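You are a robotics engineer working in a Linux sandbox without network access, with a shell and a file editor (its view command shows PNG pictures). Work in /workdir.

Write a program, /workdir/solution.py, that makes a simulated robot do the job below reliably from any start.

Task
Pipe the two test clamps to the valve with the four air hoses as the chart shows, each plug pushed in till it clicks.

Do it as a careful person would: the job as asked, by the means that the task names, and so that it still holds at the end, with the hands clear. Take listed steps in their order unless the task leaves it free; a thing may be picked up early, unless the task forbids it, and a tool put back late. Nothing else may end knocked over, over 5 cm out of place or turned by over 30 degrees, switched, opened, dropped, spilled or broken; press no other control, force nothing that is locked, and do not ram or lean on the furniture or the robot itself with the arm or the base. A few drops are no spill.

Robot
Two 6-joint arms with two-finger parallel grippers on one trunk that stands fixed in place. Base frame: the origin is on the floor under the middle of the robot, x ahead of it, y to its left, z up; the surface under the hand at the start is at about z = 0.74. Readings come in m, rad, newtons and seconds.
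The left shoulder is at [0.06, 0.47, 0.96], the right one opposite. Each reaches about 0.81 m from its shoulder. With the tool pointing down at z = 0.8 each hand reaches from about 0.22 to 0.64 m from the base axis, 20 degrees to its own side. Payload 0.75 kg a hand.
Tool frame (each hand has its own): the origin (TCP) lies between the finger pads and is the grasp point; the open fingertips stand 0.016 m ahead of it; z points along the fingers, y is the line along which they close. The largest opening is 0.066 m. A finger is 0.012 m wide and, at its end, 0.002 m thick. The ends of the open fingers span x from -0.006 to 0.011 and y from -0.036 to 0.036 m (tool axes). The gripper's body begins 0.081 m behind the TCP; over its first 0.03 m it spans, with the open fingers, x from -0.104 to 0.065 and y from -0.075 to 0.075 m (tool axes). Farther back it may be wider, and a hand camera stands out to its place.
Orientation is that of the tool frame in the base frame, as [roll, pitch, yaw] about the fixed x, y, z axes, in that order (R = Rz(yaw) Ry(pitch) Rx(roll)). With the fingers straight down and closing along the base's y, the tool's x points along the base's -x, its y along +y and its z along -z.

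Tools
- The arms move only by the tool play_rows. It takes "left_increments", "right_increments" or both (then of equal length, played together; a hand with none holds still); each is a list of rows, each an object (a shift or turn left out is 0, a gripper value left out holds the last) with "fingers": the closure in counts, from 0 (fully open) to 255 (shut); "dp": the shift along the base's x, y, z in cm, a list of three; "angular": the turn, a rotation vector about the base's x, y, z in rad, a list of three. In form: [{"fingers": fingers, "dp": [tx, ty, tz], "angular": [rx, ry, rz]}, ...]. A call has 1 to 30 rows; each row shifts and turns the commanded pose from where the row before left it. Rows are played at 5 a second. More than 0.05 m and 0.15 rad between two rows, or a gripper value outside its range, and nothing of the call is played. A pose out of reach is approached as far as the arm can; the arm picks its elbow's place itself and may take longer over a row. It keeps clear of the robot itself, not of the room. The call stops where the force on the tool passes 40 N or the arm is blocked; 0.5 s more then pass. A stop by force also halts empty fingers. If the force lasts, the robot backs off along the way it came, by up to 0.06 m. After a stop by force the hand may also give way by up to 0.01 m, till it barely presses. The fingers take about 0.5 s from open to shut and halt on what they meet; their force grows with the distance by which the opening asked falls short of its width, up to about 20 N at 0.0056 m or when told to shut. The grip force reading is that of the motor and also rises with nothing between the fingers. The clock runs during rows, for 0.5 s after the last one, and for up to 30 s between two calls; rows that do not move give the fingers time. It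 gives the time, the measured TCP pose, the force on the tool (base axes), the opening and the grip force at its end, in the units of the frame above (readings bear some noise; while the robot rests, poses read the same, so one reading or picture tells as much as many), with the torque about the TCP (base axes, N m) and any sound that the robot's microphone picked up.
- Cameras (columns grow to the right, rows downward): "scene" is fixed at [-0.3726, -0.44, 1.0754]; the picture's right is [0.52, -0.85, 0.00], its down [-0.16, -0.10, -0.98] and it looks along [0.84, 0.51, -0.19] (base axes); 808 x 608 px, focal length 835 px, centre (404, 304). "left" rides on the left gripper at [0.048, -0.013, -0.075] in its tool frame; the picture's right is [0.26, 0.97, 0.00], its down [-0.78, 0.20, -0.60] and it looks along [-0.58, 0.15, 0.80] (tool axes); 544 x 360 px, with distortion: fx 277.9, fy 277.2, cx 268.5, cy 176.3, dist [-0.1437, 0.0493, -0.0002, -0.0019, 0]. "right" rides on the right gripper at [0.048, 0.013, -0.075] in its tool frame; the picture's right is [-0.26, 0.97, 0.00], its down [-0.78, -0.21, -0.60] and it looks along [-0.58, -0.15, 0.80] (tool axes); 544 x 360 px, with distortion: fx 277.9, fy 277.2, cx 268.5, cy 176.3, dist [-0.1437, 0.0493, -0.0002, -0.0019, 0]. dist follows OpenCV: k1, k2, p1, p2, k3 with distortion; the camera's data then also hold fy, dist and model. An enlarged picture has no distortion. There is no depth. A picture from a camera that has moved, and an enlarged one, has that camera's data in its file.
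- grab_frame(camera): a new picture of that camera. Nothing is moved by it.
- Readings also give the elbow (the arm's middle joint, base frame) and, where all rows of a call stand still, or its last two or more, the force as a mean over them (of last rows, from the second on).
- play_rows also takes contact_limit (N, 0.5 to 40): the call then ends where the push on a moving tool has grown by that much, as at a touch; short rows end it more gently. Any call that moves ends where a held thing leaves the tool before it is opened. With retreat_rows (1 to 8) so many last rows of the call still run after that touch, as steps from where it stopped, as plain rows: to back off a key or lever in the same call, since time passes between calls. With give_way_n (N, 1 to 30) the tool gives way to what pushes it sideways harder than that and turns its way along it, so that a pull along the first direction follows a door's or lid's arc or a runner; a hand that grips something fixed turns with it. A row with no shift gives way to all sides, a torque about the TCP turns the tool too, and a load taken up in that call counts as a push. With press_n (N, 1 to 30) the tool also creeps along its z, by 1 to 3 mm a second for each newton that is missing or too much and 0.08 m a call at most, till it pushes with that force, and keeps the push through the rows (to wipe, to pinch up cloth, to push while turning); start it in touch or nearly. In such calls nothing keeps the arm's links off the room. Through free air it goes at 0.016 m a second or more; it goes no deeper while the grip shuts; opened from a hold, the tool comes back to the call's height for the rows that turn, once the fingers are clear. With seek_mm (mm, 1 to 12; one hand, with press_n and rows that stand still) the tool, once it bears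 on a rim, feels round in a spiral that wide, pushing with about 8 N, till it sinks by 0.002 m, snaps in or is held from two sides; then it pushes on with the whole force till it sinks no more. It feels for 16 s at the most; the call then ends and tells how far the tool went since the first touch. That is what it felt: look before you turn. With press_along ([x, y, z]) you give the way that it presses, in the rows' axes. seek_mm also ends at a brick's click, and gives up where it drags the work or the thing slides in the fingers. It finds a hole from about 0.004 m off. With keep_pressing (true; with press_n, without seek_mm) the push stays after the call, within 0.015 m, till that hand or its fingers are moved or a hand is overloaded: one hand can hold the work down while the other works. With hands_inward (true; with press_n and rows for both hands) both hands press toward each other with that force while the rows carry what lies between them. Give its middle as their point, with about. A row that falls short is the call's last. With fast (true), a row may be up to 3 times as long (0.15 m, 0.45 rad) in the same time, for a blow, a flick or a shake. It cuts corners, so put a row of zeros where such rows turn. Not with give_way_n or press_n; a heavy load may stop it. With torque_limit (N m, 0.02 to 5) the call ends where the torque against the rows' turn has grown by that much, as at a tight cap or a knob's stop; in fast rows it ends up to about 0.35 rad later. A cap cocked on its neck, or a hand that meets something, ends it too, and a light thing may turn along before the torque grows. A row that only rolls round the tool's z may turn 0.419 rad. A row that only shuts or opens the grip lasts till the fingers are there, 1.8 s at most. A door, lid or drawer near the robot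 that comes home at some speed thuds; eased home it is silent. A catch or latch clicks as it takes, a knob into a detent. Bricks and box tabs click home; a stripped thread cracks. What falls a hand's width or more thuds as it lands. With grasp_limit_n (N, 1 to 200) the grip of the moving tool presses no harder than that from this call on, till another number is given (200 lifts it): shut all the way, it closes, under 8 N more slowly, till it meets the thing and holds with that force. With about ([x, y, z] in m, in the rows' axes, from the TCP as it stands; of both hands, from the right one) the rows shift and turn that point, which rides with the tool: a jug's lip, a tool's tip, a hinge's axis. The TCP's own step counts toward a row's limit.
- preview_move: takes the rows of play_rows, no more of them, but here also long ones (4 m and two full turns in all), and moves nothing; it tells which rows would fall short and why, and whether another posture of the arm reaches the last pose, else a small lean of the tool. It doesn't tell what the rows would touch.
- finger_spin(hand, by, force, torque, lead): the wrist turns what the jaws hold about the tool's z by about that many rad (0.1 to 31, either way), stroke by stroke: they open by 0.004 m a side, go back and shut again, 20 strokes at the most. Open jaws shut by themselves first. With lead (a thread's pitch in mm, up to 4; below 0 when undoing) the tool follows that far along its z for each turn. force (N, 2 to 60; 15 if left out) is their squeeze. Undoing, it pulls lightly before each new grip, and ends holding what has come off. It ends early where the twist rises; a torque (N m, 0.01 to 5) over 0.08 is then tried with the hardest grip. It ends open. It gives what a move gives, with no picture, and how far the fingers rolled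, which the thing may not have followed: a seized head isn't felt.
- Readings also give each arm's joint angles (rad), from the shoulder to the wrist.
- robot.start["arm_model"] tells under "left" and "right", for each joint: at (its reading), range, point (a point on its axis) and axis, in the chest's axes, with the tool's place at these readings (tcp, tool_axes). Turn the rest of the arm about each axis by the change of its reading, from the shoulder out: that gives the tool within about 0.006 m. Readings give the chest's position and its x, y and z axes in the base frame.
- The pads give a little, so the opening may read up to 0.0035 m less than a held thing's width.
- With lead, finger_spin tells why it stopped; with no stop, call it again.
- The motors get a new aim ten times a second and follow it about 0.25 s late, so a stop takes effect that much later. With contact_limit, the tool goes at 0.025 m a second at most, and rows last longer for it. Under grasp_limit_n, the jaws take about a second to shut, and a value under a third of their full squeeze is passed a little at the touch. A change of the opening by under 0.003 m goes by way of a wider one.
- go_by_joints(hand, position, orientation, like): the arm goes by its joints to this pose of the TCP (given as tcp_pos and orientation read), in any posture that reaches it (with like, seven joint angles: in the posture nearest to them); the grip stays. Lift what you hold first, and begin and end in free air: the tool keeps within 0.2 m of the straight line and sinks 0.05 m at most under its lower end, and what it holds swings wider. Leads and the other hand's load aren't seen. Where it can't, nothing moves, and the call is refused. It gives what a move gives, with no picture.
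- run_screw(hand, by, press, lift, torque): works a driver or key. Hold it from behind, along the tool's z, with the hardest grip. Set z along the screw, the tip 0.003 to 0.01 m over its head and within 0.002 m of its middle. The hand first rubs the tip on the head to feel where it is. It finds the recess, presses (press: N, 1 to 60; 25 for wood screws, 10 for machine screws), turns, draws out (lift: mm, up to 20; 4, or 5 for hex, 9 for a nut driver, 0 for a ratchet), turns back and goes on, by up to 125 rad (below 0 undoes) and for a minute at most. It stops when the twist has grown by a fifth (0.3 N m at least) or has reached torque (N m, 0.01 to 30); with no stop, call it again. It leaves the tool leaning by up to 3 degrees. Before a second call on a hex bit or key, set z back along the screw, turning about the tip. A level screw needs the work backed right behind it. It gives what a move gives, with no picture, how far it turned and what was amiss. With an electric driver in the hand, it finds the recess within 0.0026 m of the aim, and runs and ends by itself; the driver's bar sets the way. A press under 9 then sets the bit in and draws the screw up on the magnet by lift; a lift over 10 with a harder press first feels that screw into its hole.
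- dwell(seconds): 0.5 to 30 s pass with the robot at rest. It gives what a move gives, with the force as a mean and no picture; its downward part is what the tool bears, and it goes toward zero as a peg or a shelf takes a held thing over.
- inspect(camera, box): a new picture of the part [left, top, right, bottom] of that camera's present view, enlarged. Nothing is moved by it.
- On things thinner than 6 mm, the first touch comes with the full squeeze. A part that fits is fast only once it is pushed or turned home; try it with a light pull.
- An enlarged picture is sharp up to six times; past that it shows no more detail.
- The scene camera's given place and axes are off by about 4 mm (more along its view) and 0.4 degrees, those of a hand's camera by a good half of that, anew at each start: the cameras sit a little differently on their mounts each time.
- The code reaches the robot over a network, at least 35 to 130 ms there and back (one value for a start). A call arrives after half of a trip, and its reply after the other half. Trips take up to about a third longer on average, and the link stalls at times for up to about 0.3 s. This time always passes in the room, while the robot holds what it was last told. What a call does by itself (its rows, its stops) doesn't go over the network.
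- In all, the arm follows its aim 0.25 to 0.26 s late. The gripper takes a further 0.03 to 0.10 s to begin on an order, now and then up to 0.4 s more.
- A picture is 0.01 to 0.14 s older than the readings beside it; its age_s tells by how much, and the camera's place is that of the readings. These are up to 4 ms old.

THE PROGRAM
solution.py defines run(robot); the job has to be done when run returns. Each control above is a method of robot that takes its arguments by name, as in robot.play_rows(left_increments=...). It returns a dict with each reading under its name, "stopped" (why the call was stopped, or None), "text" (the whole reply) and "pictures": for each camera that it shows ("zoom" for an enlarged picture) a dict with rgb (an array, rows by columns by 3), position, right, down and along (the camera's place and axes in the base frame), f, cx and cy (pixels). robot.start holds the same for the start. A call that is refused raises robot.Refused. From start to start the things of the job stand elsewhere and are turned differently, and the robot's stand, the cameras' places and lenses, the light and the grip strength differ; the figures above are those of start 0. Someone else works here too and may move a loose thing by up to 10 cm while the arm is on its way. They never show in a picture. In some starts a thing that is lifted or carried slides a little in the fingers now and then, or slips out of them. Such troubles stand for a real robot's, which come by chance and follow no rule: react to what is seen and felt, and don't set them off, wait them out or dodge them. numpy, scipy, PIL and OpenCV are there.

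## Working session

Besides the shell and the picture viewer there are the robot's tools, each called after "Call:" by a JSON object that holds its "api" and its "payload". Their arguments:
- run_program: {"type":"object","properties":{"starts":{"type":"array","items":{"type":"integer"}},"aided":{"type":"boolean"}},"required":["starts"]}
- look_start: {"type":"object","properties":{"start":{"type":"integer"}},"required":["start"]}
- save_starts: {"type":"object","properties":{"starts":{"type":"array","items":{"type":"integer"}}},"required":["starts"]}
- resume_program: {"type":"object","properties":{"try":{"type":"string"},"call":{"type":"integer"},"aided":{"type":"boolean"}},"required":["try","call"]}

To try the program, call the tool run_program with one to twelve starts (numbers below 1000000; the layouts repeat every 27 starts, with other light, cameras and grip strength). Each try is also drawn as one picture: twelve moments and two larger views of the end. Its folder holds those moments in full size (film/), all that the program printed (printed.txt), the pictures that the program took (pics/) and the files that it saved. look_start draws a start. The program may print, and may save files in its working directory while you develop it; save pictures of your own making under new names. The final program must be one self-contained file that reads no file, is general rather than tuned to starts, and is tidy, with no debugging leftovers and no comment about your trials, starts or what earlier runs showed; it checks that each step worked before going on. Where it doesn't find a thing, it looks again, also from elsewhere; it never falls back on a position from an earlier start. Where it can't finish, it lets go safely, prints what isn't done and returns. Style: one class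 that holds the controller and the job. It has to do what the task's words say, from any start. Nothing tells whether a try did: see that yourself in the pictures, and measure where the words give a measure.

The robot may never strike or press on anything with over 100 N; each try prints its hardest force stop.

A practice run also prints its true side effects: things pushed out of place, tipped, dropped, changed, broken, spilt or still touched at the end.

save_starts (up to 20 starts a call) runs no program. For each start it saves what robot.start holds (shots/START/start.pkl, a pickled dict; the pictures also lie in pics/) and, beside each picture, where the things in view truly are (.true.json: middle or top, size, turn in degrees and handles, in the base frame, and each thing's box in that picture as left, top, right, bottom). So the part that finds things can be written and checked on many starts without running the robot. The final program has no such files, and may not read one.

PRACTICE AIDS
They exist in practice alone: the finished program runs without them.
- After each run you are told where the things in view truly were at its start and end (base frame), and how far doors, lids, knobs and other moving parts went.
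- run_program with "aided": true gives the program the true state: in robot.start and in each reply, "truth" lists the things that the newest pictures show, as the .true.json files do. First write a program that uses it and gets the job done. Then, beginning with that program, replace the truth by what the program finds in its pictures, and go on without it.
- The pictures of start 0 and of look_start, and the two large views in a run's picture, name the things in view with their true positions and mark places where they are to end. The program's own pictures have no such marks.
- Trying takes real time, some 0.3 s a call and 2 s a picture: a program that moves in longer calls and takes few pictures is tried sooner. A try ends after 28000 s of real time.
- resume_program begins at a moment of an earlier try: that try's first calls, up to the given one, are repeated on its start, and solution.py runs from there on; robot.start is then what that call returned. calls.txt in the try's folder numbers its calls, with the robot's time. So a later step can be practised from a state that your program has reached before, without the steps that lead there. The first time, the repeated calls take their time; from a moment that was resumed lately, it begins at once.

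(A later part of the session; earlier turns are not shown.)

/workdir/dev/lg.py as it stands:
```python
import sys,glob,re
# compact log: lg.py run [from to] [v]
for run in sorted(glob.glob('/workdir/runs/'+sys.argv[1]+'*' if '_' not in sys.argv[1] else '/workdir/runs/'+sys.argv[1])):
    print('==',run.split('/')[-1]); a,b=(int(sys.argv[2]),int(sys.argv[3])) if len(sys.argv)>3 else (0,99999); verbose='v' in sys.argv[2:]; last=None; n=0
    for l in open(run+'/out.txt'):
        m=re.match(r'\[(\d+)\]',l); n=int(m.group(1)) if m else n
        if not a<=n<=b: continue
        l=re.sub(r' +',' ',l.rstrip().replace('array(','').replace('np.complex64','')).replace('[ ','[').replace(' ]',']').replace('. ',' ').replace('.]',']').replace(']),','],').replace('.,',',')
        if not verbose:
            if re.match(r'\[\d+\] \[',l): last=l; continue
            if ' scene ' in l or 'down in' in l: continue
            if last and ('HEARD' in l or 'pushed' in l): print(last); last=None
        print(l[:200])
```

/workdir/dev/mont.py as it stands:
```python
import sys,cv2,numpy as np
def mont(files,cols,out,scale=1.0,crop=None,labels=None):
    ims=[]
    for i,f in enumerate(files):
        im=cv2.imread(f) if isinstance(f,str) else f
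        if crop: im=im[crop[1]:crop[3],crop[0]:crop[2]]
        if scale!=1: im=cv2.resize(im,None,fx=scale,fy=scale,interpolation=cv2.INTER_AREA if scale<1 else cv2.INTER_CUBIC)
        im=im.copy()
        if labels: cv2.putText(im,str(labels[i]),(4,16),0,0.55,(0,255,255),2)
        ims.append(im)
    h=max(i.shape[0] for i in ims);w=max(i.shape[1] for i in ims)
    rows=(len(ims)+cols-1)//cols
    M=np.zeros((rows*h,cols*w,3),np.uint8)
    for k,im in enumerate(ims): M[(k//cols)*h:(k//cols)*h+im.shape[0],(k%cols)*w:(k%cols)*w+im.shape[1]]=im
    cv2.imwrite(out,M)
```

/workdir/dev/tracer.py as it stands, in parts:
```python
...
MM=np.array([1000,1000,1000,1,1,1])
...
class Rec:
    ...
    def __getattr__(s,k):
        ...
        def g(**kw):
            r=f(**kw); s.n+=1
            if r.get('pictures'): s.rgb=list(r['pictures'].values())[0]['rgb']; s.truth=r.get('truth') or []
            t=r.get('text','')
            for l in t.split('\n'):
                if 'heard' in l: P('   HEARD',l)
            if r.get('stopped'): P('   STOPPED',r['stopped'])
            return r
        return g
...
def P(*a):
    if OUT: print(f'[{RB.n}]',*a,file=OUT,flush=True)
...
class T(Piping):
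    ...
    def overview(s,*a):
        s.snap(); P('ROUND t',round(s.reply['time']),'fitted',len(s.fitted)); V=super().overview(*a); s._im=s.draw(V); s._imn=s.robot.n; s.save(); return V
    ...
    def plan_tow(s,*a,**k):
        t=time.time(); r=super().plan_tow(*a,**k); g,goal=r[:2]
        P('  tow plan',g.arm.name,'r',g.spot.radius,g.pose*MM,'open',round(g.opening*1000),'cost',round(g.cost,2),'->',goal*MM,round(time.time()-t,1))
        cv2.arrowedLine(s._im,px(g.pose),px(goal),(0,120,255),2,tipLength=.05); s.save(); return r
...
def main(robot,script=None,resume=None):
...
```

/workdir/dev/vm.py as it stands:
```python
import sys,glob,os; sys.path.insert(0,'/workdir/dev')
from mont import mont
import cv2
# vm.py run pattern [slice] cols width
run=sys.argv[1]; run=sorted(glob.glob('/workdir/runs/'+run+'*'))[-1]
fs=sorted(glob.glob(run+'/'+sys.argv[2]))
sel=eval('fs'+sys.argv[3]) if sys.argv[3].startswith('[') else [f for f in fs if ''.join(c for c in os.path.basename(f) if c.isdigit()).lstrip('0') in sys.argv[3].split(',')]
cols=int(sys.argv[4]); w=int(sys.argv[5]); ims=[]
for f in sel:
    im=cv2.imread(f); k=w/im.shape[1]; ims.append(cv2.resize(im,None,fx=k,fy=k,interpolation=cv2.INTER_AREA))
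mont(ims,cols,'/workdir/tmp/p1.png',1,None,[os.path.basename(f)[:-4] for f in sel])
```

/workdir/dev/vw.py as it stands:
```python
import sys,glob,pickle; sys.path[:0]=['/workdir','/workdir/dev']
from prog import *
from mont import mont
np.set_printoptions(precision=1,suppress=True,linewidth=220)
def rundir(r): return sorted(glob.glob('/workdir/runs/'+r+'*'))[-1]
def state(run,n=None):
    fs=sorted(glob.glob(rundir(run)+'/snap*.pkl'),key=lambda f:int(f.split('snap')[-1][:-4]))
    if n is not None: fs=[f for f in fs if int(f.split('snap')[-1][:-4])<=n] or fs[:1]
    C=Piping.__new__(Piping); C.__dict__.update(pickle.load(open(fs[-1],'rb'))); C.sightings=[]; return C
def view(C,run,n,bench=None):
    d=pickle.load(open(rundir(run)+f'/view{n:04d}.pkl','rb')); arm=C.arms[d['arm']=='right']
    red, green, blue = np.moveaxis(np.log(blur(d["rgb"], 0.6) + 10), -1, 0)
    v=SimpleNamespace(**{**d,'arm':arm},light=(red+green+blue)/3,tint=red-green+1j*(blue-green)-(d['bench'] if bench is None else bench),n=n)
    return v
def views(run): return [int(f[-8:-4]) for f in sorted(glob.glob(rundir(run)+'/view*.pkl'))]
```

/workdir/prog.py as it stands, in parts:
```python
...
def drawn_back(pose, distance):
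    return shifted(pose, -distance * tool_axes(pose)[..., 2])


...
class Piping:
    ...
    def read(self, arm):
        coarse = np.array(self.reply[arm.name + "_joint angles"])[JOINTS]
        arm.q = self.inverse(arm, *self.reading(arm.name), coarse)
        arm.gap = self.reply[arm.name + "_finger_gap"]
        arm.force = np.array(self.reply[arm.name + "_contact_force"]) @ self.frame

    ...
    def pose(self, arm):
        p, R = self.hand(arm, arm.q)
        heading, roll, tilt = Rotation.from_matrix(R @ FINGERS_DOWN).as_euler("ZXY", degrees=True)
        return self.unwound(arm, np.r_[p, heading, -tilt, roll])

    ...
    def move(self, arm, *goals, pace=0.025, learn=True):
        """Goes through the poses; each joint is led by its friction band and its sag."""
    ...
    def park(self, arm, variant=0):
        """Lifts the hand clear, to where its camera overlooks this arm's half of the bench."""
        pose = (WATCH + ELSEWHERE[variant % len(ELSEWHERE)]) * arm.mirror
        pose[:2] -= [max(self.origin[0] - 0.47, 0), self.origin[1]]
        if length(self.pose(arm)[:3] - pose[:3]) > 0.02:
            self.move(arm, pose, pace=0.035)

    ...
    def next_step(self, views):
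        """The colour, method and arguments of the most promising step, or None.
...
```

```bash
cd /workdir; python3 - <<'E'
import sys; sys.path[:0]=['/workdir','/workdir/dev']
from vw import *
import pickle,glob
np.set_printoptions(precision=2,suppress=True,linewidth=220)
for r in range(6):
  run=f'017_start{r}'
  for n in sorted(int(f.split('snap')[-1][:-4]) for f in glob.glob(f'runs/{run}/snap*')):
    C=state(run,n)
    for a in C.arms:
      if abs(a.sag).max()>0.035 or abs(a.aim-a.q).max()>0.06: print(run,n,a.name,'q',a.q,'lag',a.aim-a.q,'sag',a.sag,'pose',C.pose(a))
print(state('017_start5',150).reply['text'])
E
python3 dev/lg.py 017_start5 80 106 | cut -c1-200
```

```text
017_start0 28 left q [0.35 0.04 1.04 0.58 1.8  2.18] lag [-0.01 -0.04  0.04  0.02 -0.03 -0.02] sag [-0.01 -0.03  0.04  0.01 -0.02 -0.  ] pose [ -0.11   0.23   0.49  90.57 -33.52  -0.07]
017_start0 28 right q [0.33 0.07 1.02 0.56 1.8  2.06] lag [-0.01 -0.05  0.04  0.02 -0.03 -0.01] sag [-0.01 -0.03  0.04  0.01 -0.02 -0.  ] pose [ -0.1   -0.25   0.49 -90.49 -33.38  -0.83]
017_start0 54 left q [ 0.22 -0.    2.14  0.02  0.98  2.04] lag [-0.01 -0.01 -0.01  0.02 -0.02 -0.03] sag [-0.01  0.01 -0.    0.03 -0.02 -0.04] pose [ -0.11   0.39   0.16 101.04  -0.96  -2.87]
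017_start0 54 right q [0.33 0.06 1.02 0.56 1.79 2.06] lag [-0.01 -0.04  0.04  0.02 -0.02 -0.02] sag [-0.01 -0.03  0.04  0.01 -0.02 -0.  ] pose [ -0.1   -0.26   0.49 -90.97 -33.96   0.14]
017_start0 81 right q [0.33 0.06 1.02 0.56 1.79 2.06] lag [-0.01 -0.03  0.04  0.02 -0.02 -0.02] sag [-0.01 -0.03  0.04  0.01 -0.02 -0.  ] pose [ -0.1   -0.26   0.49 -91.02 -34.03   0.37]
017_start0 107 left q [0.3  0.1  0.99 0.62 1.83 2.13] lag [-0.01 -0.02  0.06  0.02 -0.04 -0.03] sag [-0.   -0.03  0.04  0.02 -0.02 -0.02] pose [ -0.09   0.24   0.49  88.92 -34.38   0.61]
017_start0 134 left q [0.3  0.1  1.   0.62 1.83 2.13] lag [-0.01 -0.03  0.06  0.02 -0.04 -0.03] sag [-0.   -0.03  0.04  0.02 -0.02 -0.02] pose [ -0.09   0.24   0.49  88.93 -34.39   0.75]
017_start0 177 right q [0.17 0.08 1.03 0.62 1.87 1.93] lag [-0.01 -0.01  0.03  0.02 -0.01 -0.03] sag [-0.01 -0.    0.04  0.02 -0.01 -0.02] pose [ -0.08  -0.3    0.48 -90.36 -34.67  -1.16]
017_start0 257 left q [0.16 0.07 0.99 0.63 1.9  2.05] lag [-0.01 -0.04  0.06  0.02 -0.03 -0.02] sag [-0.01 -0.03  0.04  0.   -0.03 -0.  ] pose [ -0.08   0.29   0.49  91.23 -33.71  -0.38]
017_start0 310 left q [0.16 0.06 0.99 0.64 1.9  2.05] lag [-0.01 -0.03  0.05  0.02 -0.03 -0.02] sag [-0.01 -0.03  0.04  0.   -0.03 -0.  ] pose [ -0.08   0.29   0.5   91.3  -33.93  -0.91]
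017_start0 391 left q [0.16 0.06 0.99 0.64 1.9  2.05] lag [-0.01 -0.03  0.05  0.02 -0.03 -0.02] sag [-0.01 -0.03  0.04  0.   -0.03 -0.  ] pose [ -0.08   0.29   0.5   91.37 -33.93  -1.  ]
017_start0 543 left q [ 0.44 -0.02  1.12  0.56  1.74  2.24] lag [-0.02 -0.02  0.05  0.02 -0.03 -0.04] sag [-0.01 -0.03  0.04  0.02 -0.02 -0.02] pose [ -0.14   0.21   0.49  90.24 -34.44   0.04]
017_start0 570 left q [0.68 0.08 2.08 0.04 1.01 1.84] lag [-0.01 -0.02 -0.01  0.02 -0.01 -0.02] sag [-0.01  0.   -0.    0.03 -0.01 -0.04] pose [-0.17  0.25  0.15 63.58 -0.47 -0.05]
017_start0 743 right q [0.32 0.06 1.05 0.57 1.79 2.06] lag [-0.01 -0.02  0.04  0.02 -0.02 -0.03] sag [-0.01 -0.03  0.04  0.01 -0.01 -0.01] pose [ -0.1   -0.26   0.48 -91.42 -33.86  -1.43]
017_start0 824 left q [0.31 0.05 0.99 0.61 1.85 2.15] lag [-0.01 -0.03  0.06  0.02 -0.03 -0.03] sag [-0.01 -0.03  0.04  0.02 -0.01 -0.02] pose [ -0.11   0.24   0.51  89.32 -34.48  -1.21]
017_start0 882 left q [0.14 0.08 1.03 0.66 1.91 2.02] lag [-0.01 -0.02  0.05  0.02 -0.03 -0.02] sag [-0.01 -0.03  0.04  0.02 -0.02 -0.02] pose [ -0.08   0.3    0.49  90.27 -34.3    1.42]
017_start0 910 left q [0.13 0.08 1.03 0.66 1.91 2.02] lag [-0.01 -0.02  0.05  0.02 -0.03 -0.02] sag [-0.01 -0.03  0.04  0.02 -0.02 -0.02] pose [ -0.08   0.3    0.48  90.32 -34.36   1.51]
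017_start0 910 right q [ 0.96  0.8   1.   -0.21  2.19 -0.85] lag [ 0.12 -0.01  0.44  0.24 -1.3  -1.76] sag [ 0.04 -0.03  0.04  0.04 -0.04 -0.04] pose [ -0.17  -0.17   0.19  88.1  -45.97  22.91]
017_start0 927 left q [ 0.44 -0.06  1.17  0.57  1.74  2.23] lag [-0.02 -0.05  0.05  0.02 -0.03 -0.03] sag [-0.01 -0.03  0.04  0.02 -0.02 -0.03] pose [ -0.15   0.21   0.49  89.82 -34.69   0.13]
017_start1 28 left q [0.36 0.02 1.06 0.63 1.77 2.18] lag [-0.   -0.03  0.04  0.01 -0.02 -0.02] sag [-0.   -0.02  0.04  0.01 -0.02  0.  ] pose [ -0.16   0.17   0.5   90.4  -34.42  -0.87]
017_start1 28 right q [0.31 0.07 1.   0.61 1.86 2.09] lag [-0.01 -0.04  0.06  0.02 -0.03 -0.02] sag [-0.01 -0.02  0.04  0.   -0.02 -0.01] pose [ -0.15  -0.31   0.49 -90.61 -33.21  -0.68]
017_start1 54 right q [0.31 0.06 1.01 0.61 1.85 2.1 ] lag [-0.01 -0.03  0.05  0.02 -0.03 -0.03] sag [-0.01 -0.02  0.04  0.   -0.02 -0.01] pose [ -0.16  -0.31   0.49 -90.94 -33.45  -0.35]
017_start1 81 right q [0.31 0.06 1.01 0.61 1.85 2.1 ] lag [-0.01 -0.03  0.05  0.02 -0.03 -0.03] sag [-0.01 -0.02  0.04  0.   -0.02 -0.01] pose [ -0.16  -0.31   0.49 -90.87 -33.57  -0.12]
017_start1 274 left q [0.31 0.02 1.03 0.64 1.81 2.15] lag [-0.01 -0.02  0.04  0.02 -0.02 -0.02] sag [-0.01 -0.02  0.04  0.01 -0.   -0.01] pose [ -0.16   0.19   0.5   90.33 -33.98  -1.23]
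017_start1 344 left q [0.31 0.01 1.03 0.64 1.82 2.15] lag [-0.01 -0.02  0.04  0.02 -0.02 -0.02] sag [-0.01 -0.02  0.04  0.01 -0.   -0.01] pose [ -0.16   0.19   0.51  90.32 -34.05  -1.36]
017_start1 436 left q [0.31 0.01 1.03 0.64 1.82 2.15] lag [-0.01 -0.02  0.04  0.02 -0.02 -0.02] sag [-0.01 -0.02  0.04  0.01 -0.   -0.01] pose [ -0.16   0.19   0.51  90.32 -34.05  -1.36]
017_start1 487 left q [0.31 0.01 1.03 0.64 1.82 2.15] lag [-0.01 -0.02  0.04  0.02 -0.02 -0.02] sag [-0.01 -0.02  0.04  0.01 -0.   -0.01] pose [ -0.16   0.19   0.51  90.32 -34.05  -1.36]
017_start1 514 right q [0.3  0.05 1.   0.6  1.87 2.09] lag [-0.01 -0.03  0.05  0.02 -0.02 -0.02] sag [-0.01 -0.02  0.04  0.01 -0.01 -0.  ] pose [ -0.16  -0.32   0.5  -90.78 -33.18   0.4 ]
017_start1 568 right q [0.3  0.05 1.   0.6  1.87 2.09] lag [-0.01 -0.03  0.05  0.02 -0.02 -0.02] sag [-0.01 -0.02  0.04  0.01 -0.01 -0.  ] pose [ -0.16  -0.32   0.5  -90.81 -33.42   0.77]
017_start1 665 right q [0.3  0.04 1.   0.6  1.87 2.09] lag [-0.   -0.02  0.05  0.02 -0.02 -0.02] sag [-0.01 -0.02  0.04  0.01 -0.01 -0.  ] pose [ -0.16  -0.32   0.5  -90.82 -33.49   0.86]
017_start1 738 right q [0.13 0.1  0.98 0.67 1.94 1.98] lag [-0.   -0.02  0.06  0.01 -0.03 -0.03] sag [-0.   -0.03  0.04  0.01 -0.01 -0.02] pose [ -0.13  -0.37   0.49 -91.32 -34.34  -1.21]
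017_start2 28 left q [0.32 0.08 1.   0.55 1.79 2.09] lag [-0.01 -0.04  0.06  0.02 -0.03 -0.03] sag [-0.01 -0.03  0.04  0.01 -0.03 -0.01] pose [ -0.14   0.24   0.49  90.82 -33.01   1.57]
017_start2 28 right q [0.3  0.07 1.03 0.62 1.8  2.06] lag [-0.   -0.05  0.07  0.02 -0.04 -0.02] sag [-0.   -0.03  0.04  0.01 -0.02 -0.01] pose [ -0.14  -0.26   0.49 -90.57 -33.15  -0.85]
017_start2 55 right q [0.3  0.05 1.04 0.62 1.79 2.06] lag [-0.   -0.03  0.05  0.02 -0.03 -0.02] sag [-0.   -0.03  0.04  0.01 -0.02 -0.01] pose [ -0.14  -0.26   0.49 -90.96 -33.51  -0.53]
017_start2 82 right q [0.3  0.05 1.03 0.62 1.79 2.06] lag [-0.   -0.03  0.06  0.02 -0.03 -0.03] sag [-0.   -0.03  0.04  0.01 -0.02 -0.01] pose [ -0.15  -0.26   0.49 -90.99 -33.65  -0.26]
017_start2 108 left q [0.34 0.09 0.99 0.56 1.77 2.08] lag [-0.01 -0.02  0.06  0.02 -0.03 -0.03] sag [-0.01 -0.03  0.04  0.02 -0.01 -0.02] pose [ -0.14   0.23   0.49  89.78 -34.22   0.34]
017_start2 135 left q [0.34 0.09 0.99 0.56 1.77 2.08] lag [-0.01 -0.03  0.06  0.02 -0.03 -0.03] sag [-0.01 -0.03  0.04  0.02 -0.01 -0.02] pose [ -0.14   0.23   0.49  89.8  -34.16   0.48]
017_start2 135 right q [-0.04  0.27  1.78  0.03  1.1  -1.74] lag [ 0.01 -0.03  0.02 -0.01 -0.06  0.01] sag [ 0.01 -0.02  0.03 -0.01 -0.04  0.01] pose [-0.07 -0.49  0.16 95.8  -0.77  1.61]
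017_start2 162 right q [0.3  0.02 1.07 0.61 1.75 2.06] lag [-0.   -0.03  0.04  0.02 -0.02 -0.01] sag [-0.   -0.02  0.04  0.   -0.03  0.  ] pose [ -0.15  -0.26   0.49 -92.01 -34.06   0.88]
017_start2 188 left q [0.34 0.07 1.   0.55 1.77 2.07] lag [-0.   -0.02  0.05  0.02 -0.03 -0.02] sag [-0.   -0.03  0.04  0.02 -0.01 -0.01] pose [ -0.14   0.24   0.49  89.77 -33.91  -0.01]
017_start2 216 right q [0.3  0.08 1.01 0.64 1.79 2.04] lag [-0.01 -0.02  0.05  0.03 -0.02 -0.03] sag [-0.01 -0.03  0.04  0.02 -0.   -0.02] pose [ -0.14  -0.26   0.49 -89.39 -34.1   -0.12]
017_start2 269 left q [0.35 0.08 1.   0.55 1.77 2.08] lag [-0.02 -0.02  0.05  0.03 -0.02 -0.03] sag [-0.01 -0.03  0.04  0.02 -0.   -0.02] pose [ -0.14   0.23   0.49  89.64 -33.9   -0.06]
017_start2 325 right q [0.3  0.03 1.01 0.63 1.82 2.06] lag [-0.   -0.02  0.05  0.02 -0.03 -0.03] sag [-0.01 -0.02  0.04  0.01 -0.   -0.01] pose [ -0.16  -0.27   0.51 -89.94 -33.68   0.78]
017_start2 454 left q [ 0.96  0.76  0.99 -0.03  1.38 -2.19] lag [-0.   -0.05  0.04  0.   -0.06 -0.  ] sag [-0.   -0.03  0.04  0.   -0.04 -0.  ] pose [  -0.15    0.02    0.14 -177.79    0.64   -1.21]
017_start2 487 left q [0.18 0.03 1.05 0.59 1.8  1.97] lag [-0.01 -0.03  0.04  0.02 -0.01 -0.03] sag [-0.01 -0.02  0.04  0.01 -0.03 -0.01] pose [ -0.13   0.29   0.5   91.89 -34.93  -1.64]
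017_start2 487 right q [ 1.01  0.71  1.08  0.05  1.4  -2.41] lag [-0.   -0.06  0.06  0.01 -0.07 -0.01] sag [-0.   -0.04  0.04  0.01 -0.04 -0.01] pose [ -0.2   -0.03   0.14 194.21   2.35   2.43]
017_start2 518 left q [ 1.    0.67  1.16 -0.02  1.3  -2.31] lag [-0.01 -0.05  0.03  0.   -0.05 -0.01] sag [-0.01 -0.03  0.03  0.   -0.04 -0.01] pose [  -0.19    0.03    0.14 -187.26    1.13   -0.73]
017_start2 518 right q [ 0.43 -0.1   1.19  0.58  1.66  2.14] lag [-0.02 -0.03  0.05  0.03 -0.02 -0.03] sag [-0.02 -0.02  0.04  0.02 -0.03 -0.02] pose [ -0.19  -0.23   0.5  -91.43 -35.41   2.07]
017_start2 549 right q [ 0.97  0.82  0.85  0.06  1.52 -2.1 ] lag [-0.   -0.06  0.06 -0.   -0.07 -0.01] sag [-0.   -0.04  0.04 -0.   -0.04 -0.  ] pose [ -0.17  -0.02   0.15 173.77   2.15   3.44]
017_start2 580 left q [ 0.95  0.74  1.01 -0.02  1.37 -2.2 ] lag [-0.   -0.05  0.03 -0.   -0.05 -0.  ] sag [-0.   -0.03  0.03  0.   -0.04 -0.  ] pose [  -0.15    0.02    0.15 -178.07    0.44   -0.55]
017_start2 580 right q [0.14 0.04 1.03 0.67 1.83 1.95] lag [-0.01 -0.03  0.05  0.02 -0.02 -0.03] sag [-0.01 -0.02  0.04  0.01 -0.03 -0.01] pose [ -0.13  -0.31   0.5  -92.01 -34.89   1.81]
017_start2 611 left q [ 0.48 -0.08  1.17  0.49  1.65  2.18] lag [-0.02 -0.03  0.05  0.03 -0.02 -0.03] sag [-0.02 -0.02  0.04  0.01 -0.03 -0.01] pose [ -0.19   0.21   0.5   91.72 -35.13  -2.09]
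017_start2 611 right q [ 1.01  0.7   1.12  0.04  1.36 -2.39] lag [-0.   -0.06  0.05  0.01 -0.06 -0.01] sag [-0.   -0.04  0.04  0.   -0.04 -0.01] pose [ -0.2   -0.03   0.14 192.91   1.85   2.48]
017_start2 642 left q [ 1.01  0.66  1.17 -0.02  1.3  -2.35] lag [-0.   -0.05  0.04  0.   -0.06 -0.  ] sag [-0.   -0.04  0.04  0.   -0.04 -0.  ] pose [  -0.19    0.03    0.15 -189.89    0.86   -0.86]
017_start2 642 right q [0.29 0.   1.07 0.63 1.75 2.05] lag [-0.01 -0.03  0.05  0.02 -0.03 -0.03] sag [-0.01 -0.02  0.04  0.01 -0.03 -0.02] pose [ -0.15  -0.26   0.5  -91.58 -35.26   2.11]
017_start2 674 right q [ 0.98  0.77  0.95  0.05  1.45 -2.23] lag [-0.   -0.06  0.05  0.   -0.07 -0.  ] sag [-0.   -0.04  0.04  0.   -0.04 -0.01] pose [ -0.17  -0.02   0.15 181.8    1.35   2.02]
017_start2 703 left q [ 0.96  0.75  1.   -0.03  1.39 -2.22] lag [-0.01 -0.05  0.03  0.   -0.05 -0.01] sag [-0.01 -0.04  0.04 -0.   -0.04 -0.01] pose [  -0.16    0.02    0.15 -179.86    1.03   -2.02]
017_start2 703 right q [ 0.43 -0.09  1.19  0.58  1.67  2.15] lag [-0.02 -0.03  0.06  0.03 -0.02 -0.03] sag [-0.02 -0.03  0.04  0.01 -0.04 -0.02] pose [ -0.19  -0.23   0.5  -91.62 -35.12   1.97]
017_start2 735 left q [ 0.34 -0.01  1.08  0.54  1.72  2.09] lag [-0.02 -0.02  0.04  0.02 -0.02 -0.03] sag [-0.02 -0.02  0.04  0.01 -0.03 -0.02] pose [ -0.15   0.24   0.5   91.85 -35.03  -1.75]
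017_start2 735 right q [ 1.01  0.69  1.1   0.05  1.35 -2.47] lag [-0.01 -0.06  0.04  0.01 -0.06 -0.01] sag [-0.01 -0.04  0.04  0.01 -0.04 -0.01] pose [ -0.2   -0.03   0.15 197.31   0.7    0.8 ]
017_start2 765 left q [ 1.    0.64  1.19 -0.02  1.29 -2.39] lag [-0.   -0.05  0.03  0.   -0.05 -0.  ] sag [-0.   -0.03  0.03  0.01 -0.04 -0.01] pose [  -0.18    0.03    0.15 -191.43    0.87   -0.83]
017_start2 765 right q [0.13 0.03 1.04 0.68 1.83 1.93] lag [-0.01 -0.03  0.04  0.02 -0.02 -0.02] sag [-0.01 -0.02  0.04  0.01 -0.03 -0.02] pose [ -0.13  -0.31   0.5  -91.54 -35.39   2.19]
017_start2 796 right q [ 0.96  0.81  0.89  0.05  1.49 -2.12] lag [-0.   -0.06  0.05 -0.   -0.07 -0.01] sag [-0.   -0.04  0.04 -0.   -0.04 -0.01] pose [ -0.17  -0.03   0.15 174.16   1.91   3.33]
017_start3 28 right q [0.34 0.05 1.05 0.56 1.78 2.12] lag [-0.01 -0.05  0.04  0.02 -0.03 -0.01] sag [-0.   -0.03  0.04  0.01 -0.02  0.  ] pose [ -0.15  -0.26   0.49 -90.45 -32.78  -0.93]
017_start3 54 right q [0.33 0.03 1.06 0.56 1.78 2.13] lag [-0.   -0.03  0.04  0.02 -0.02 -0.01] sag [-0.   -0.03  0.04  0.01 -0.02  0.  ] pose [ -0.15  -0.26   0.49 -90.89 -33.41  -0.25]
017_start3 80 right q [0.33 0.03 1.05 0.56 1.78 2.13] lag [-0.   -0.03  0.04  0.02 -0.02 -0.01] sag [-0.   -0.03  0.04  0.01 -0.02  0.  ] pose [ -0.15  -0.26   0.49 -90.94 -33.53   0.08]
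017_start3 159 right q [ 0.66  0.29  1.76 -0.01  1.09 -1.45] lag [ 0.01 -0.04  0.03 -0.02 -0.05  0.03] sag [ 0.01 -0.03  0.04 -0.02 -0.04  0.03] pose [ -0.15  -0.23   0.15 122.25  -0.96   0.68]
017_start3 186 right q [-0.16  0.11  2.02 -0.01  1.02 -1.61] lag [ 0.01 -0.03  0.02 -0.02 -0.05  0.02] sag [ 0.   -0.01  0.02 -0.02 -0.04  0.02] pose [-0.13 -0.53  0.15 83.93 -0.57  1.69]
017_start3 271 right q [0.34 0.02 1.05 0.55 1.74 2.14] lag [-0.01 -0.03  0.05  0.02 -0.02 -0.02] sag [-0.01 -0.03  0.04 -0.   -0.03  0.  ] pose [ -0.15  -0.25   0.5  -92.87 -34.41   1.88]
017_start3 339 right q [0.16 0.05 1.04 0.61 1.83 2.01] lag [-0.01 -0.02  0.04  0.02 -0.01 -0.03] sag [-0.01 -0.03  0.04  0.01 -0.02 -0.01] pose [ -0.12  -0.31   0.49 -92.5  -34.56   0.4 ]
017_start3 365 right q [0.16 0.05 1.04 0.61 1.82 2.01] lag [-0.01 -0.02  0.04  0.02 -0.01 -0.03] sag [-0.01 -0.03  0.04  0.01 -0.02 -0.01] pose [ -0.12  -0.31   0.49 -92.57 -34.56   0.49]
017_start3 416 right q [0.16 0.05 1.04 0.61 1.82 2.01] lag [-0.01 -0.02  0.04  0.02 -0.01 -0.02] sag [-0.01 -0.03  0.04  0.01 -0.02 -0.01] pose [ -0.12  -0.31   0.49 -92.5  -34.56   0.4 ]
017_start3 668 right q [0.31 0.07 1.03 0.59 1.77 2.1 ] lag [-0.   -0.02  0.05  0.02 -0.02 -0.01] sag [-0.   -0.04  0.04  0.02 -0.02 -0.01] pose [ -0.14  -0.25   0.49 -90.53 -34.8    0.3 ]
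017_start3 719 right q [0.31 0.07 1.03 0.59 1.77 2.1 ] lag [-0.   -0.03  0.05  0.02 -0.02 -0.01] sag [-0.   -0.04  0.04  0.02 -0.02 -0.01] pose [ -0.14  -0.25   0.49 -90.45 -34.8    0.11]
017_start3 787 left q [0.34 0.05 1.02 0.52 1.83 2.06] lag [-0.   -0.03  0.04  0.02 -0.03 -0.02] sag [-0.   -0.02  0.04  0.   -0.01  0.  ] pose [ -0.15   0.25   0.5   90.86 -33.25   0.15]
017_start3 814 left q [0.33 0.05 1.01 0.52 1.83 2.06] lag [-0.   -0.03  0.05  0.02 -0.03 -0.02] sag [-0.   -0.02  0.04  0.   -0.01  0.  ] pose [ -0.15   0.25   0.5   90.73 -33.24   0.15]
017_start3 814 right q [ 0.68  0.59  1.28  0.04  1.25 -2.  ] lag [-0.    0.   -0.   -0.    0.01  0.  ] sag [-0.02 -0.03  0.04 -0.01 -0.04  0.02] pose [ -0.08  -0.15   0.15 153.88   1.68  -1.15]
017_start3 828 left q [0.17 0.1  1.   0.57 1.91 1.94] lag [-0.   -0.02  0.05  0.02 -0.03 -0.02] sag [-0.   -0.03  0.04  0.01 -0.02 -0.01] pose [ -0.13   0.3    0.49  91.01 -33.62   1.57]
017_start3 828 right q [ 0.74  0.45  1.7   0.44  0.88 -3.06] lag [ 0.23  0.14 -0.16 -0.48  0.12  0.54] sag [ 0.04  0.04 -0.04 -0.04  0.04  0.04] pose [ -0.17  -0.11   0.12 203.73  -1.68 -20.94]
017_start4 28 left q [0.34 0.05 1.03 0.61 1.78 2.11] lag [-0.01 -0.04  0.05  0.02 -0.03 -0.02] sag [-0.01 -0.03  0.04  0.01 -0.02 -0.01] pose [ -0.1    0.23   0.49  90.49 -33.9   -0.  ]
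017_start4 28 right q [0.33 0.07 1.03 0.57 1.84 2.14] lag [-0.01 -0.04  0.03  0.03 -0.02 -0.02] sag [-0.01 -0.02  0.04  0.01 -0.01 -0.  ] pose [ -0.1   -0.26   0.48 -90.4  -32.78  -0.89]
017_start4 54 right q [0.32 0.06 1.02 0.58 1.84 2.15] lag [-0.01 -0.03  0.04  0.02 -0.02 -0.02] sag [-0.01 -0.02  0.04  0.01 -0.01 -0.  ] pose [ -0.1   -0.26   0.49 -90.6  -33.55   0.  ]
017_start4 81 right q [0.32 0.06 1.02 0.58 1.84 2.15] lag [-0.01 -0.03  0.05  0.02 -0.03 -0.02] sag [-0.01 -0.02  0.04  0.01 -0.01 -0.  ] pose [ -0.11  -0.26   0.49 -90.64 -33.67   0.15]
017_start4 156 right q [0.31 0.09 0.98 0.6  1.86 2.13] lag [-0.01 -0.02  0.06  0.02 -0.03 -0.03] sag [-0.01 -0.03  0.04  0.02 -0.01 -0.02] pose [ -0.1   -0.26   0.49 -89.12 -33.99  -0.41]
017_start4 208 right q [0.15 0.04 1.02 0.65 1.92 2.02] lag [-0.01 -0.03  0.06  0.02 -0.02 -0.04] sag [-0.02 -0.02  0.04  0.02 -0.01 -0.03] pose [ -0.1   -0.32   0.5  -90.34 -35.05   0.86]
017_start4 263 right q [0.15 0.04 1.02 0.65 1.92 2.02] lag [-0.01 -0.03  0.06  0.02 -0.02 -0.04] sag [-0.02 -0.02  0.04  0.02 -0.01 -0.03] pose [ -0.1   -0.32   0.5  -90.28 -35.05   1.19]
017_start4 314 right q [0.15 0.04 1.02 0.65 1.92 2.02] lag [-0.01 -0.02  0.06  0.02 -0.02 -0.04] sag [-0.02 -0.02  0.04  0.02 -0.01 -0.03] pose [ -0.1   -0.32   0.5  -90.28 -35.16   1.19]
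017_start4 383 left q [0.15 0.06 0.98 0.66 1.88 1.99] lag [-0.   -0.02  0.04  0.02 -0.02 -0.02] sag [-0.   -0.02  0.04  0.01 -0.01 -0.01] pose [ -0.09   0.29   0.5   90.78 -34.03  -1.51]
017_start4 434 left q [0.16 0.06 0.98 0.66 1.88 1.99] lag [-0.   -0.02  0.04  0.02 -0.02 -0.02] sag [-0.   -0.02  0.04  0.01 -0.01 -0.01] pose [ -0.09   0.29   0.5   90.92 -34.04  -1.71]
017_start4 488 left q [0.16 0.06 0.98 0.66 1.88 1.99] lag [-0.   -0.02  0.04  0.02 -0.02 -0.02] sag [-0.   -0.02  0.04  0.01 -0.01 -0.01] pose [ -0.09   0.29   0.5   90.79 -34.05  -1.84]
017_start4 488 right q [ 0.93  0.66  1.12 -0.21  1.16  1.03] lag [ 0.   -0.01 -0.04  0.01  0.03 -0.01] sag [ 0.    0.   -0.04  0.    0.03 -0.01] pose [-0.06 -0.05  0.17  0.69 17.88  4.36]
017_start4 569 left q [0.16 0.06 0.98 0.67 1.89 1.99] lag [-0.   -0.02  0.05  0.02 -0.03 -0.02] sag [-0.   -0.02  0.04  0.01 -0.01 -0.01] pose [ -0.09   0.29   0.5   90.73 -34.05  -1.74]
017_start4 623 left q [ 0.46 -0.07  1.19  0.58  1.7   2.19] lag [-0.01 -0.03  0.05  0.02 -0.02 -0.02] sag [-0.   -0.03  0.04  0.01 -0.02 -0.01] pose [ -0.15   0.21   0.49  90.37 -34.19   0.34]
017_start4 650 left q [ 0.95  0.47  1.49  0.06  1.19 -2.34] lag [ 0.   -0.04  0.03  0.   -0.05  0.01] sag [ 0.   -0.02  0.03  0.   -0.04  0.  ] pose [  -0.16    0.08    0.15 -188.36    0.81   -0.4 ]
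017_start4 680 left q [ 0.79  0.43  1.54  0.06  1.16 -1.88] lag [ 0.   -0.03  0.01 -0.01 -0.04  0.01] sag [ 0.   -0.02  0.01 -0.01 -0.04  0.01] pose [  -0.11    0.13    0.15 -152.28    0.37    0.04]
017_start4 697 left q [ 0.91  0.32  1.56  0.05  1.28 -2.51] lag [-0.   -0.04  0.02  0.   -0.04 -0.  ] sag [-0.   -0.02  0.03  0.01 -0.04 -0.  ] pose [  -0.17    0.11    0.2  -195.82    1.19   -0.73]
017_start4 715 left q [ 0.84  0.2   1.83  0.34  0.97 -3.04] lag [ 0.02 -0.06 -0.08 -0.05  0.12  0.06] sag [ 0.02 -0.04 -0.04 -0.04  0.04  0.04] pose [  -0.19    0.11    0.18 -214.38   -4.99   15.64]
017_start4 729 left q [ 0.94  0.23  2.43 -3.04  0.43  0.53] lag [-0.06  0.2  -0.54  3.13  0.41 -2.67] sag [-0.04  0.04 -0.04  0.04  0.04 -0.04] pose [  -0.17    0.11    0.11 -211.24  -47.75   26.16]
017_start4 738 left q [ 1.12  0.6   1.13 -0.92  2.19 -0.46] lag [-0.84 -0.55 -0.08  1.6  -0.38  2.51] sag [-0.04 -0.04 -0.04  0.04 -0.04  0.04] pose [ -0.14   0.17   0.31 -96.12 -64.52  32.77]
017_start4 745 left q [ 1.14  0.56  1.24 -1.07  1.99 -0.91] lag [-1.02 -0.57 -0.23  1.79 -0.17  2.92] sag [-0.04 -0.04 -0.04  0.04 -0.04  0.04] pose [  -0.11    0.16    0.32 -120.22  -72.26   14.81]
017_start4 759 left q [ 1.11  0.86  1.   -1.16  2.19 -0.99] lag [-0.25 -0.47  0.94  1.25 -1.42 -1.18] sag [-0.04 -0.04  0.04  0.04 -0.04 -0.04] pose [  -0.1     0.14    0.27 -112.9   -83.76    9.13]
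017_start4 766 left q [ 1.1   0.86  1.   -1.17  2.19 -0.99] lag [-0.82 -0.89  0.13  1.85 -0.46  3.03] sag [-0.04 -0.04  0.04  0.04 -0.04  0.04] pose [  -0.1     0.14    0.27 -112.74  -84.03    9.38]
017_start4 773 left q [ 1.1   0.87  0.99 -1.17  2.19 -0.98] lag [-0.98 -0.87  0.1   1.89 -0.38  2.99] sag [-0.04 -0.04  0.04  0.04 -0.04  0.04] pose [  -0.1     0.14    0.26 -112.37  -83.88    9.67]
017_start4 773 right q [0.15 0.08 1.01 0.65 1.91 2.01] lag [-0.02 -0.02  0.04  0.03 -0.01 -0.04] sag [-0.02 -0.04  0.04  0.03 -0.01 -0.03] pose [ -0.08  -0.31   0.49 -90.24 -34.95   0.16]
017_start5 28 left q [ 0.37 -0.06  1.16  0.49  1.79  2.14] lag [-0.01 -0.03  0.04  0.02 -0.02 -0.02] sag [-0.01 -0.02  0.04  0.01 -0.02 -0.  ] pose [ -0.08   0.29   0.49  91.32 -33.94  -0.26]
017_start5 53 left q [-0.14 -0.06  2.26 -0.08  1.02 -1.61] lag [ 0.01 -0.02  0.02 -0.02 -0.04  0.03] sag [ 0.01 -0.    0.02 -0.02 -0.04  0.03] pose [ -0.11   0.55   0.15 -84.61  -0.7   -2.49]
017_start5 106 right q [-0.37  0.09  1.95 -0.    1.17  1.11] lag [ 0.02  0.01  0.06  0.01 -0.09 -0.01] sag [ 0.03  0.03  0.04  0.01 -0.04 -0.01] pose [ -0.06  -0.55   0.18 -86.51  -2.44  -0.5 ]
017_start5 121 right q [ 0.57  0.05  1.83 -0.05  1.34  1.85] lag [ 0.03  0.03  0.03  0.02 -0.08 -0.01] sag [ 0.03  0.04  0.03  0.02 -0.04 -0.01] pose [ -0.08  -0.24   0.23 -74.09   1.05  -1.48]
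017_start5 150 right q [0.46 0.46 1.3  0.3  2.16 0.36] lag [ 0.25  0.12  0.75 -0.39 -1.55 -1.58] sag [ 0.04  0.04  0.04 -0.04 -0.04 -0.04] pose [ -0.09  -0.23   0.27   6.81 -46.26   4.92]
time: 191.4
left_tcp_pos: [0.3596, 0.3088, 1.2266]
left_orientation: [3.128, -0.538, -1.553]
left_contact_force: [2.5, -0.3, 0.6]
left_mean force: [1.91, -0.22, 0.9]
left_moment: [0.04, -0.04, 0.01]
left_finger_gap: 0.0659
left_gripper_force: 0.1
left_joint angles: [0.194, -0.07, 0.0, 1.175, 0.557, 1.878, 1.993]
left_elbow: [0.0981, 0.4631, 1.263]
right_tcp_pos: [0.3437, -0.273, 1.0099]
right_orientation: [3.093, -0.835, -2.953]
right_contact_force: [1.1, 0.4, 2.1]
right_mean force: [0.82, 0.05, 1.59]
right_moment: [-0.02, 0.13, 0.06]
right_finger_gap: 0.0659
right_gripper_force: 0.0
right_joint angles: [0.463, 0.463, 0.0, 1.302, 0.304, 2.161, 0.361]
right_elbow: [0.2281, -0.386, 1.202]
right joints allow a turn about the tool's z of: [2.618, -3.316]
chest position: [-0.0001, -0.0001, 0.9599]
chest axes: [[1.0, 0.0, 0.0], [0.0, 1.0, 0.0], [0.0, 0.0, 1.0]]
== 017_start5
[84] ATTEMPT tow ['red']
[84] tow plan right r 0.0075 [-190.3 -221 16 -100 0 0] open 25 cost 0.0 -> [-70 -550 19 272.9 0 0] 1.7
[84] take right 0.0075 [-190.3 -221 16 -100 0 0] cost 0.0
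[88] close [-191.6 -221.7 16 -98.3 0 0] open 25 cost 0.0
[101] taken err [0.2 -2.1 11.9 -0.4 0 0.1] gap 13.5
[102] let go right [-68.2 -548.7 34.2 -87.6 -0.6 0.1] gap 13.5
[106] ROUND t 143 fitted 0
```

```bash
cd /workdir; python3 - <<'E'
s=open('dev/tracer.py').read()
s=s.replace("""                if 'heard' in l: P('   HEARD',l)
""","""                if 'heard' in l: P('   HEARD',l)
                elif k!='inspect' and not l.startswith(('time:','left_','right_','chest ','left joints allow','right joints allow','stopped in')): P('   TEXT',l)
""")
open('dev/tracer.py','w').write(s)
E
cat > solution.py <<'E'
import sys; sys.path[:0]=['/workdir','/workdir/dev']
import tracer
from tracer import *
def script(C):
    V=C.overview(1)
    colour,step,args=C.next_step(V)
    grip,goal=C.plan_tow(*args)
    arm=grip.arm
    C.move(arm, drawn_back(grip.pose, 0.13), pace=0.035)
    tracer.P(C.pose(arm)*MM, {k:v for k,v in C.reply.items() if k not in('truth',)})
def run(robot): tracer.main(robot,script,resume=('017_start5',121))
E
```

```text
(no output)
```

Call:
{"api": "resume_program", "payload": {"try": "017_start5", "call": 121, "aided": true}}

```text
start 5: the program ran to its end; ended at 173 s after 7 calls; force stops 0; side effects: none; picture: runs/018_start5/film.png
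truly, at the start (base frame, m): blue air hose middle [0.345, 0.034, 0.746]; blue hose plug middle [0.261, 0.256, 0.747], turned 31.0 degrees; blue hose plug middle [0.389, -0.199, 0.747], turned -179.0 degrees; black air hose middle [0.307, 0.026, 0.746]; black hose plug middle [0.371, 0.253, 0.747], turned -4.0 degrees; green air hose middle [0.302, -0.056, 0.745]; green hose plug middle [0.364, -0.287, 0.747], turned -169.0 degrees; red air hose middle [0.276, -0.033, 0.743]; red hose plug middle [0.328, 0.199, 0.747], turned -13.0 degrees; red hose plug middle [0.243, -0.269, 0.747], turned 171.0 degrees
truly, at the end (base frame, m): blue air hose middle [0.292, 0.365, 0.747]; blue hose plug middle [0.286, 0.603, 0.748], turned 179.0 degrees; blue hose plug middle [0.297, 0.126, 0.747], turned 0.0 degrees; black air hose middle [0.303, 0.258, 0.745]; black hose plug middle [0.341, 0.494, 0.748], turned -7.0 degrees; black hose plug middle [0.262, 0.024, 0.749], turned 166.0 degrees; green air hose middle [0.298, -0.058, 0.745]; green hose plug middle [0.228, 0.169, 0.748], turned 27.0 degrees; green hose plug middle [0.361, -0.287, 0.748], turned -165.0 degrees; red air hose middle [0.343, -0.355, 0.743]; red hose plug middle [0.326, -0.118, 0.748], turned 3.0 degrees; red hose plug middle [0.368, -0.592, 0.748], turned -177.0 degrees
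fitted 0
```

```bash
cd /workdir; grep -v scene runs/018_start5/out.txt | cut -c1-900; python3 dev/vm.py 017_start5 'v*near.png' '115,132' 2 640
```

```text
[121] ROUND t 161 fitted 0
[127]   tow plan right r 0.0033 [-147.5   38.    16.   107.6    0.     0. ] open 17 cost 1.0 -> [-150.  -130.    19.    93.4    0.     0. ] 0.9
[128] [-161.    29.8  174.7  109.6    1.2    0.6] {'stopped': None, 'text': "time: 173.4\nleft_tcp_pos: [0.3617, 0.3082, 1.2256]\nleft_orientation: [3.124, -0.536, -1.553]\nleft_contact_force: [3.2, -0.4, 1.5]\nleft_moment: [0.05, -0.07, 0.05]\nleft_finger_gap: 0.0659\nleft_gripper_force: 0.1\nleft_joint angles: [0.194, -0.061, 0.0, 1.169, 0.557, 1.88, 1.991]\nleft_elbow: [0.0999, 0.462, 1.2629]\nright_tcp_pos: [0.2773, -0.0181, 0.9081]\nright_orientation: [3.128, -0.04, -1.203]\nright_contact_force: [-2.8, -7.9, -0.6]\nright_moment: [-0.08, -0.05, 0.01]\nright_finger_gap: 0.0657\nright_gripper_force: 0.2\nright_joint angles: [1.129, 0.592, 0.0, 1.208, -0.021, 1.379, -0.805]\nright_elbow: [0.152, -0.2738, 1.1761]\nright joints allow a turn about the tool's z of: [3.84, -2.094]\nchest position: [-0.0001, -0.0001, 0.9599]\nchest axes: [[1.0, 0.0, 0.0], [0.0, 1.0, 0.0], [0.0, 0.0, 1.0]]", '
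[128] END fitted [] t 173.4 real 13
```

```bash
cd /workdir; cat > solution.py <<'E'
import sys; sys.path[:0]=['/workdir','/workdir/dev']
import tracer
from tracer import *
def script(C):
    for a in C.arms: C.park(a,1)
    arm=C.arms[1]
    send=C.send
    def s2(arm,rows):
        r=C.robot.preview_move(**{arm.name+'_increments':rows}); tracer.P('preview',len(rows),r['text'][:600])
        send(arm,rows); tracer.P(C.reply['time'],C.pose(arm)*MM,np.round(arm.aim-arm.q,3).tolist(),np.round(arm.q,2).tolist())
    C.send=s2
    C.move(arm, np.array([-.086,-.1942,.146,106.5,0,0]), pace=0.035)
def run(robot): tracer.main(robot,script,resume=('017_start5',121))
E
```

```text
(no output)
```

Call:
{"api": "resume_program", "payload": {"try": "017_start5", "call": 121, "aided": true}}

```text
start 5: the program ran to its end; ended at 167 s after 4 calls; force stops 0; side effects: none; picture: runs/019_start5/film.png
truly, at the start (base frame, m): blue air hose middle [0.345, 0.034, 0.746]; blue hose plug middle [0.261, 0.256, 0.747], turned 31.0 degrees; blue hose plug middle [0.389, -0.199, 0.747], turned -179.0 degrees; black air hose middle [0.307, 0.026, 0.746]; black hose plug middle [0.371, 0.253, 0.747], turned -4.0 degrees; green air hose middle [0.302, -0.056, 0.745]; green hose plug middle [0.364, -0.287, 0.747], turned -169.0 degrees; red air hose middle [0.276, -0.033, 0.743]; red hose plug middle [0.328, 0.199, 0.747], turned -13.0 degrees; red hose plug middle [0.243, -0.269, 0.747], turned 171.0 degrees
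truly, at the end (base frame, m): blue air hose middle [0.292, 0.365, 0.747]; blue hose plug middle [0.286, 0.603, 0.748], turned 179.0 degrees; blue hose plug middle [0.297, 0.126, 0.747], turned 0.0 degrees; black air hose middle [0.303, 0.258, 0.745]; black hose plug middle [0.341, 0.494, 0.748], turned -7.0 degrees; black hose plug middle [0.262, 0.024, 0.749], turned 166.0 degrees; green air hose middle [0.298, -0.058, 0.745]; green hose plug middle [0.228, 0.169, 0.748], turned 27.0 degrees; green hose plug middle [0.361, -0.287, 0.748], turned -165.0 degrees; red air hose middle [0.343, -0.355, 0.743]; red hose plug middle [0.326, -0.118, 0.748], turned 3.0 degrees; red hose plug middle [0.368, -0.592, 0.748], turned -177.0 degrees
fitted 0
```

```bash
cd /workdir; grep -v scene runs/019_start5/out.txt | cut -c1-700
```

```text
[124]    TEXT every row is in reach
[124] preview 30 every row is in reach
[125]    TEXT right hand out of reach, approached as far as the arm can: row 7 (row 7: joint 5 at its end (1 is at the shoulder); short by 0.004 m and 0.07 rad)
[125] 166.6 [ -61.2 -247.3  455.5  -52.6  -27.4   -0.9] [0.415, -0.036, 1.069, -0.53, -1.175, -2.705] [0.3, 0.24, 0.88, 0.49, 2.19, 1.48]
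[125] END fitted [] t 166.6 real 4
```

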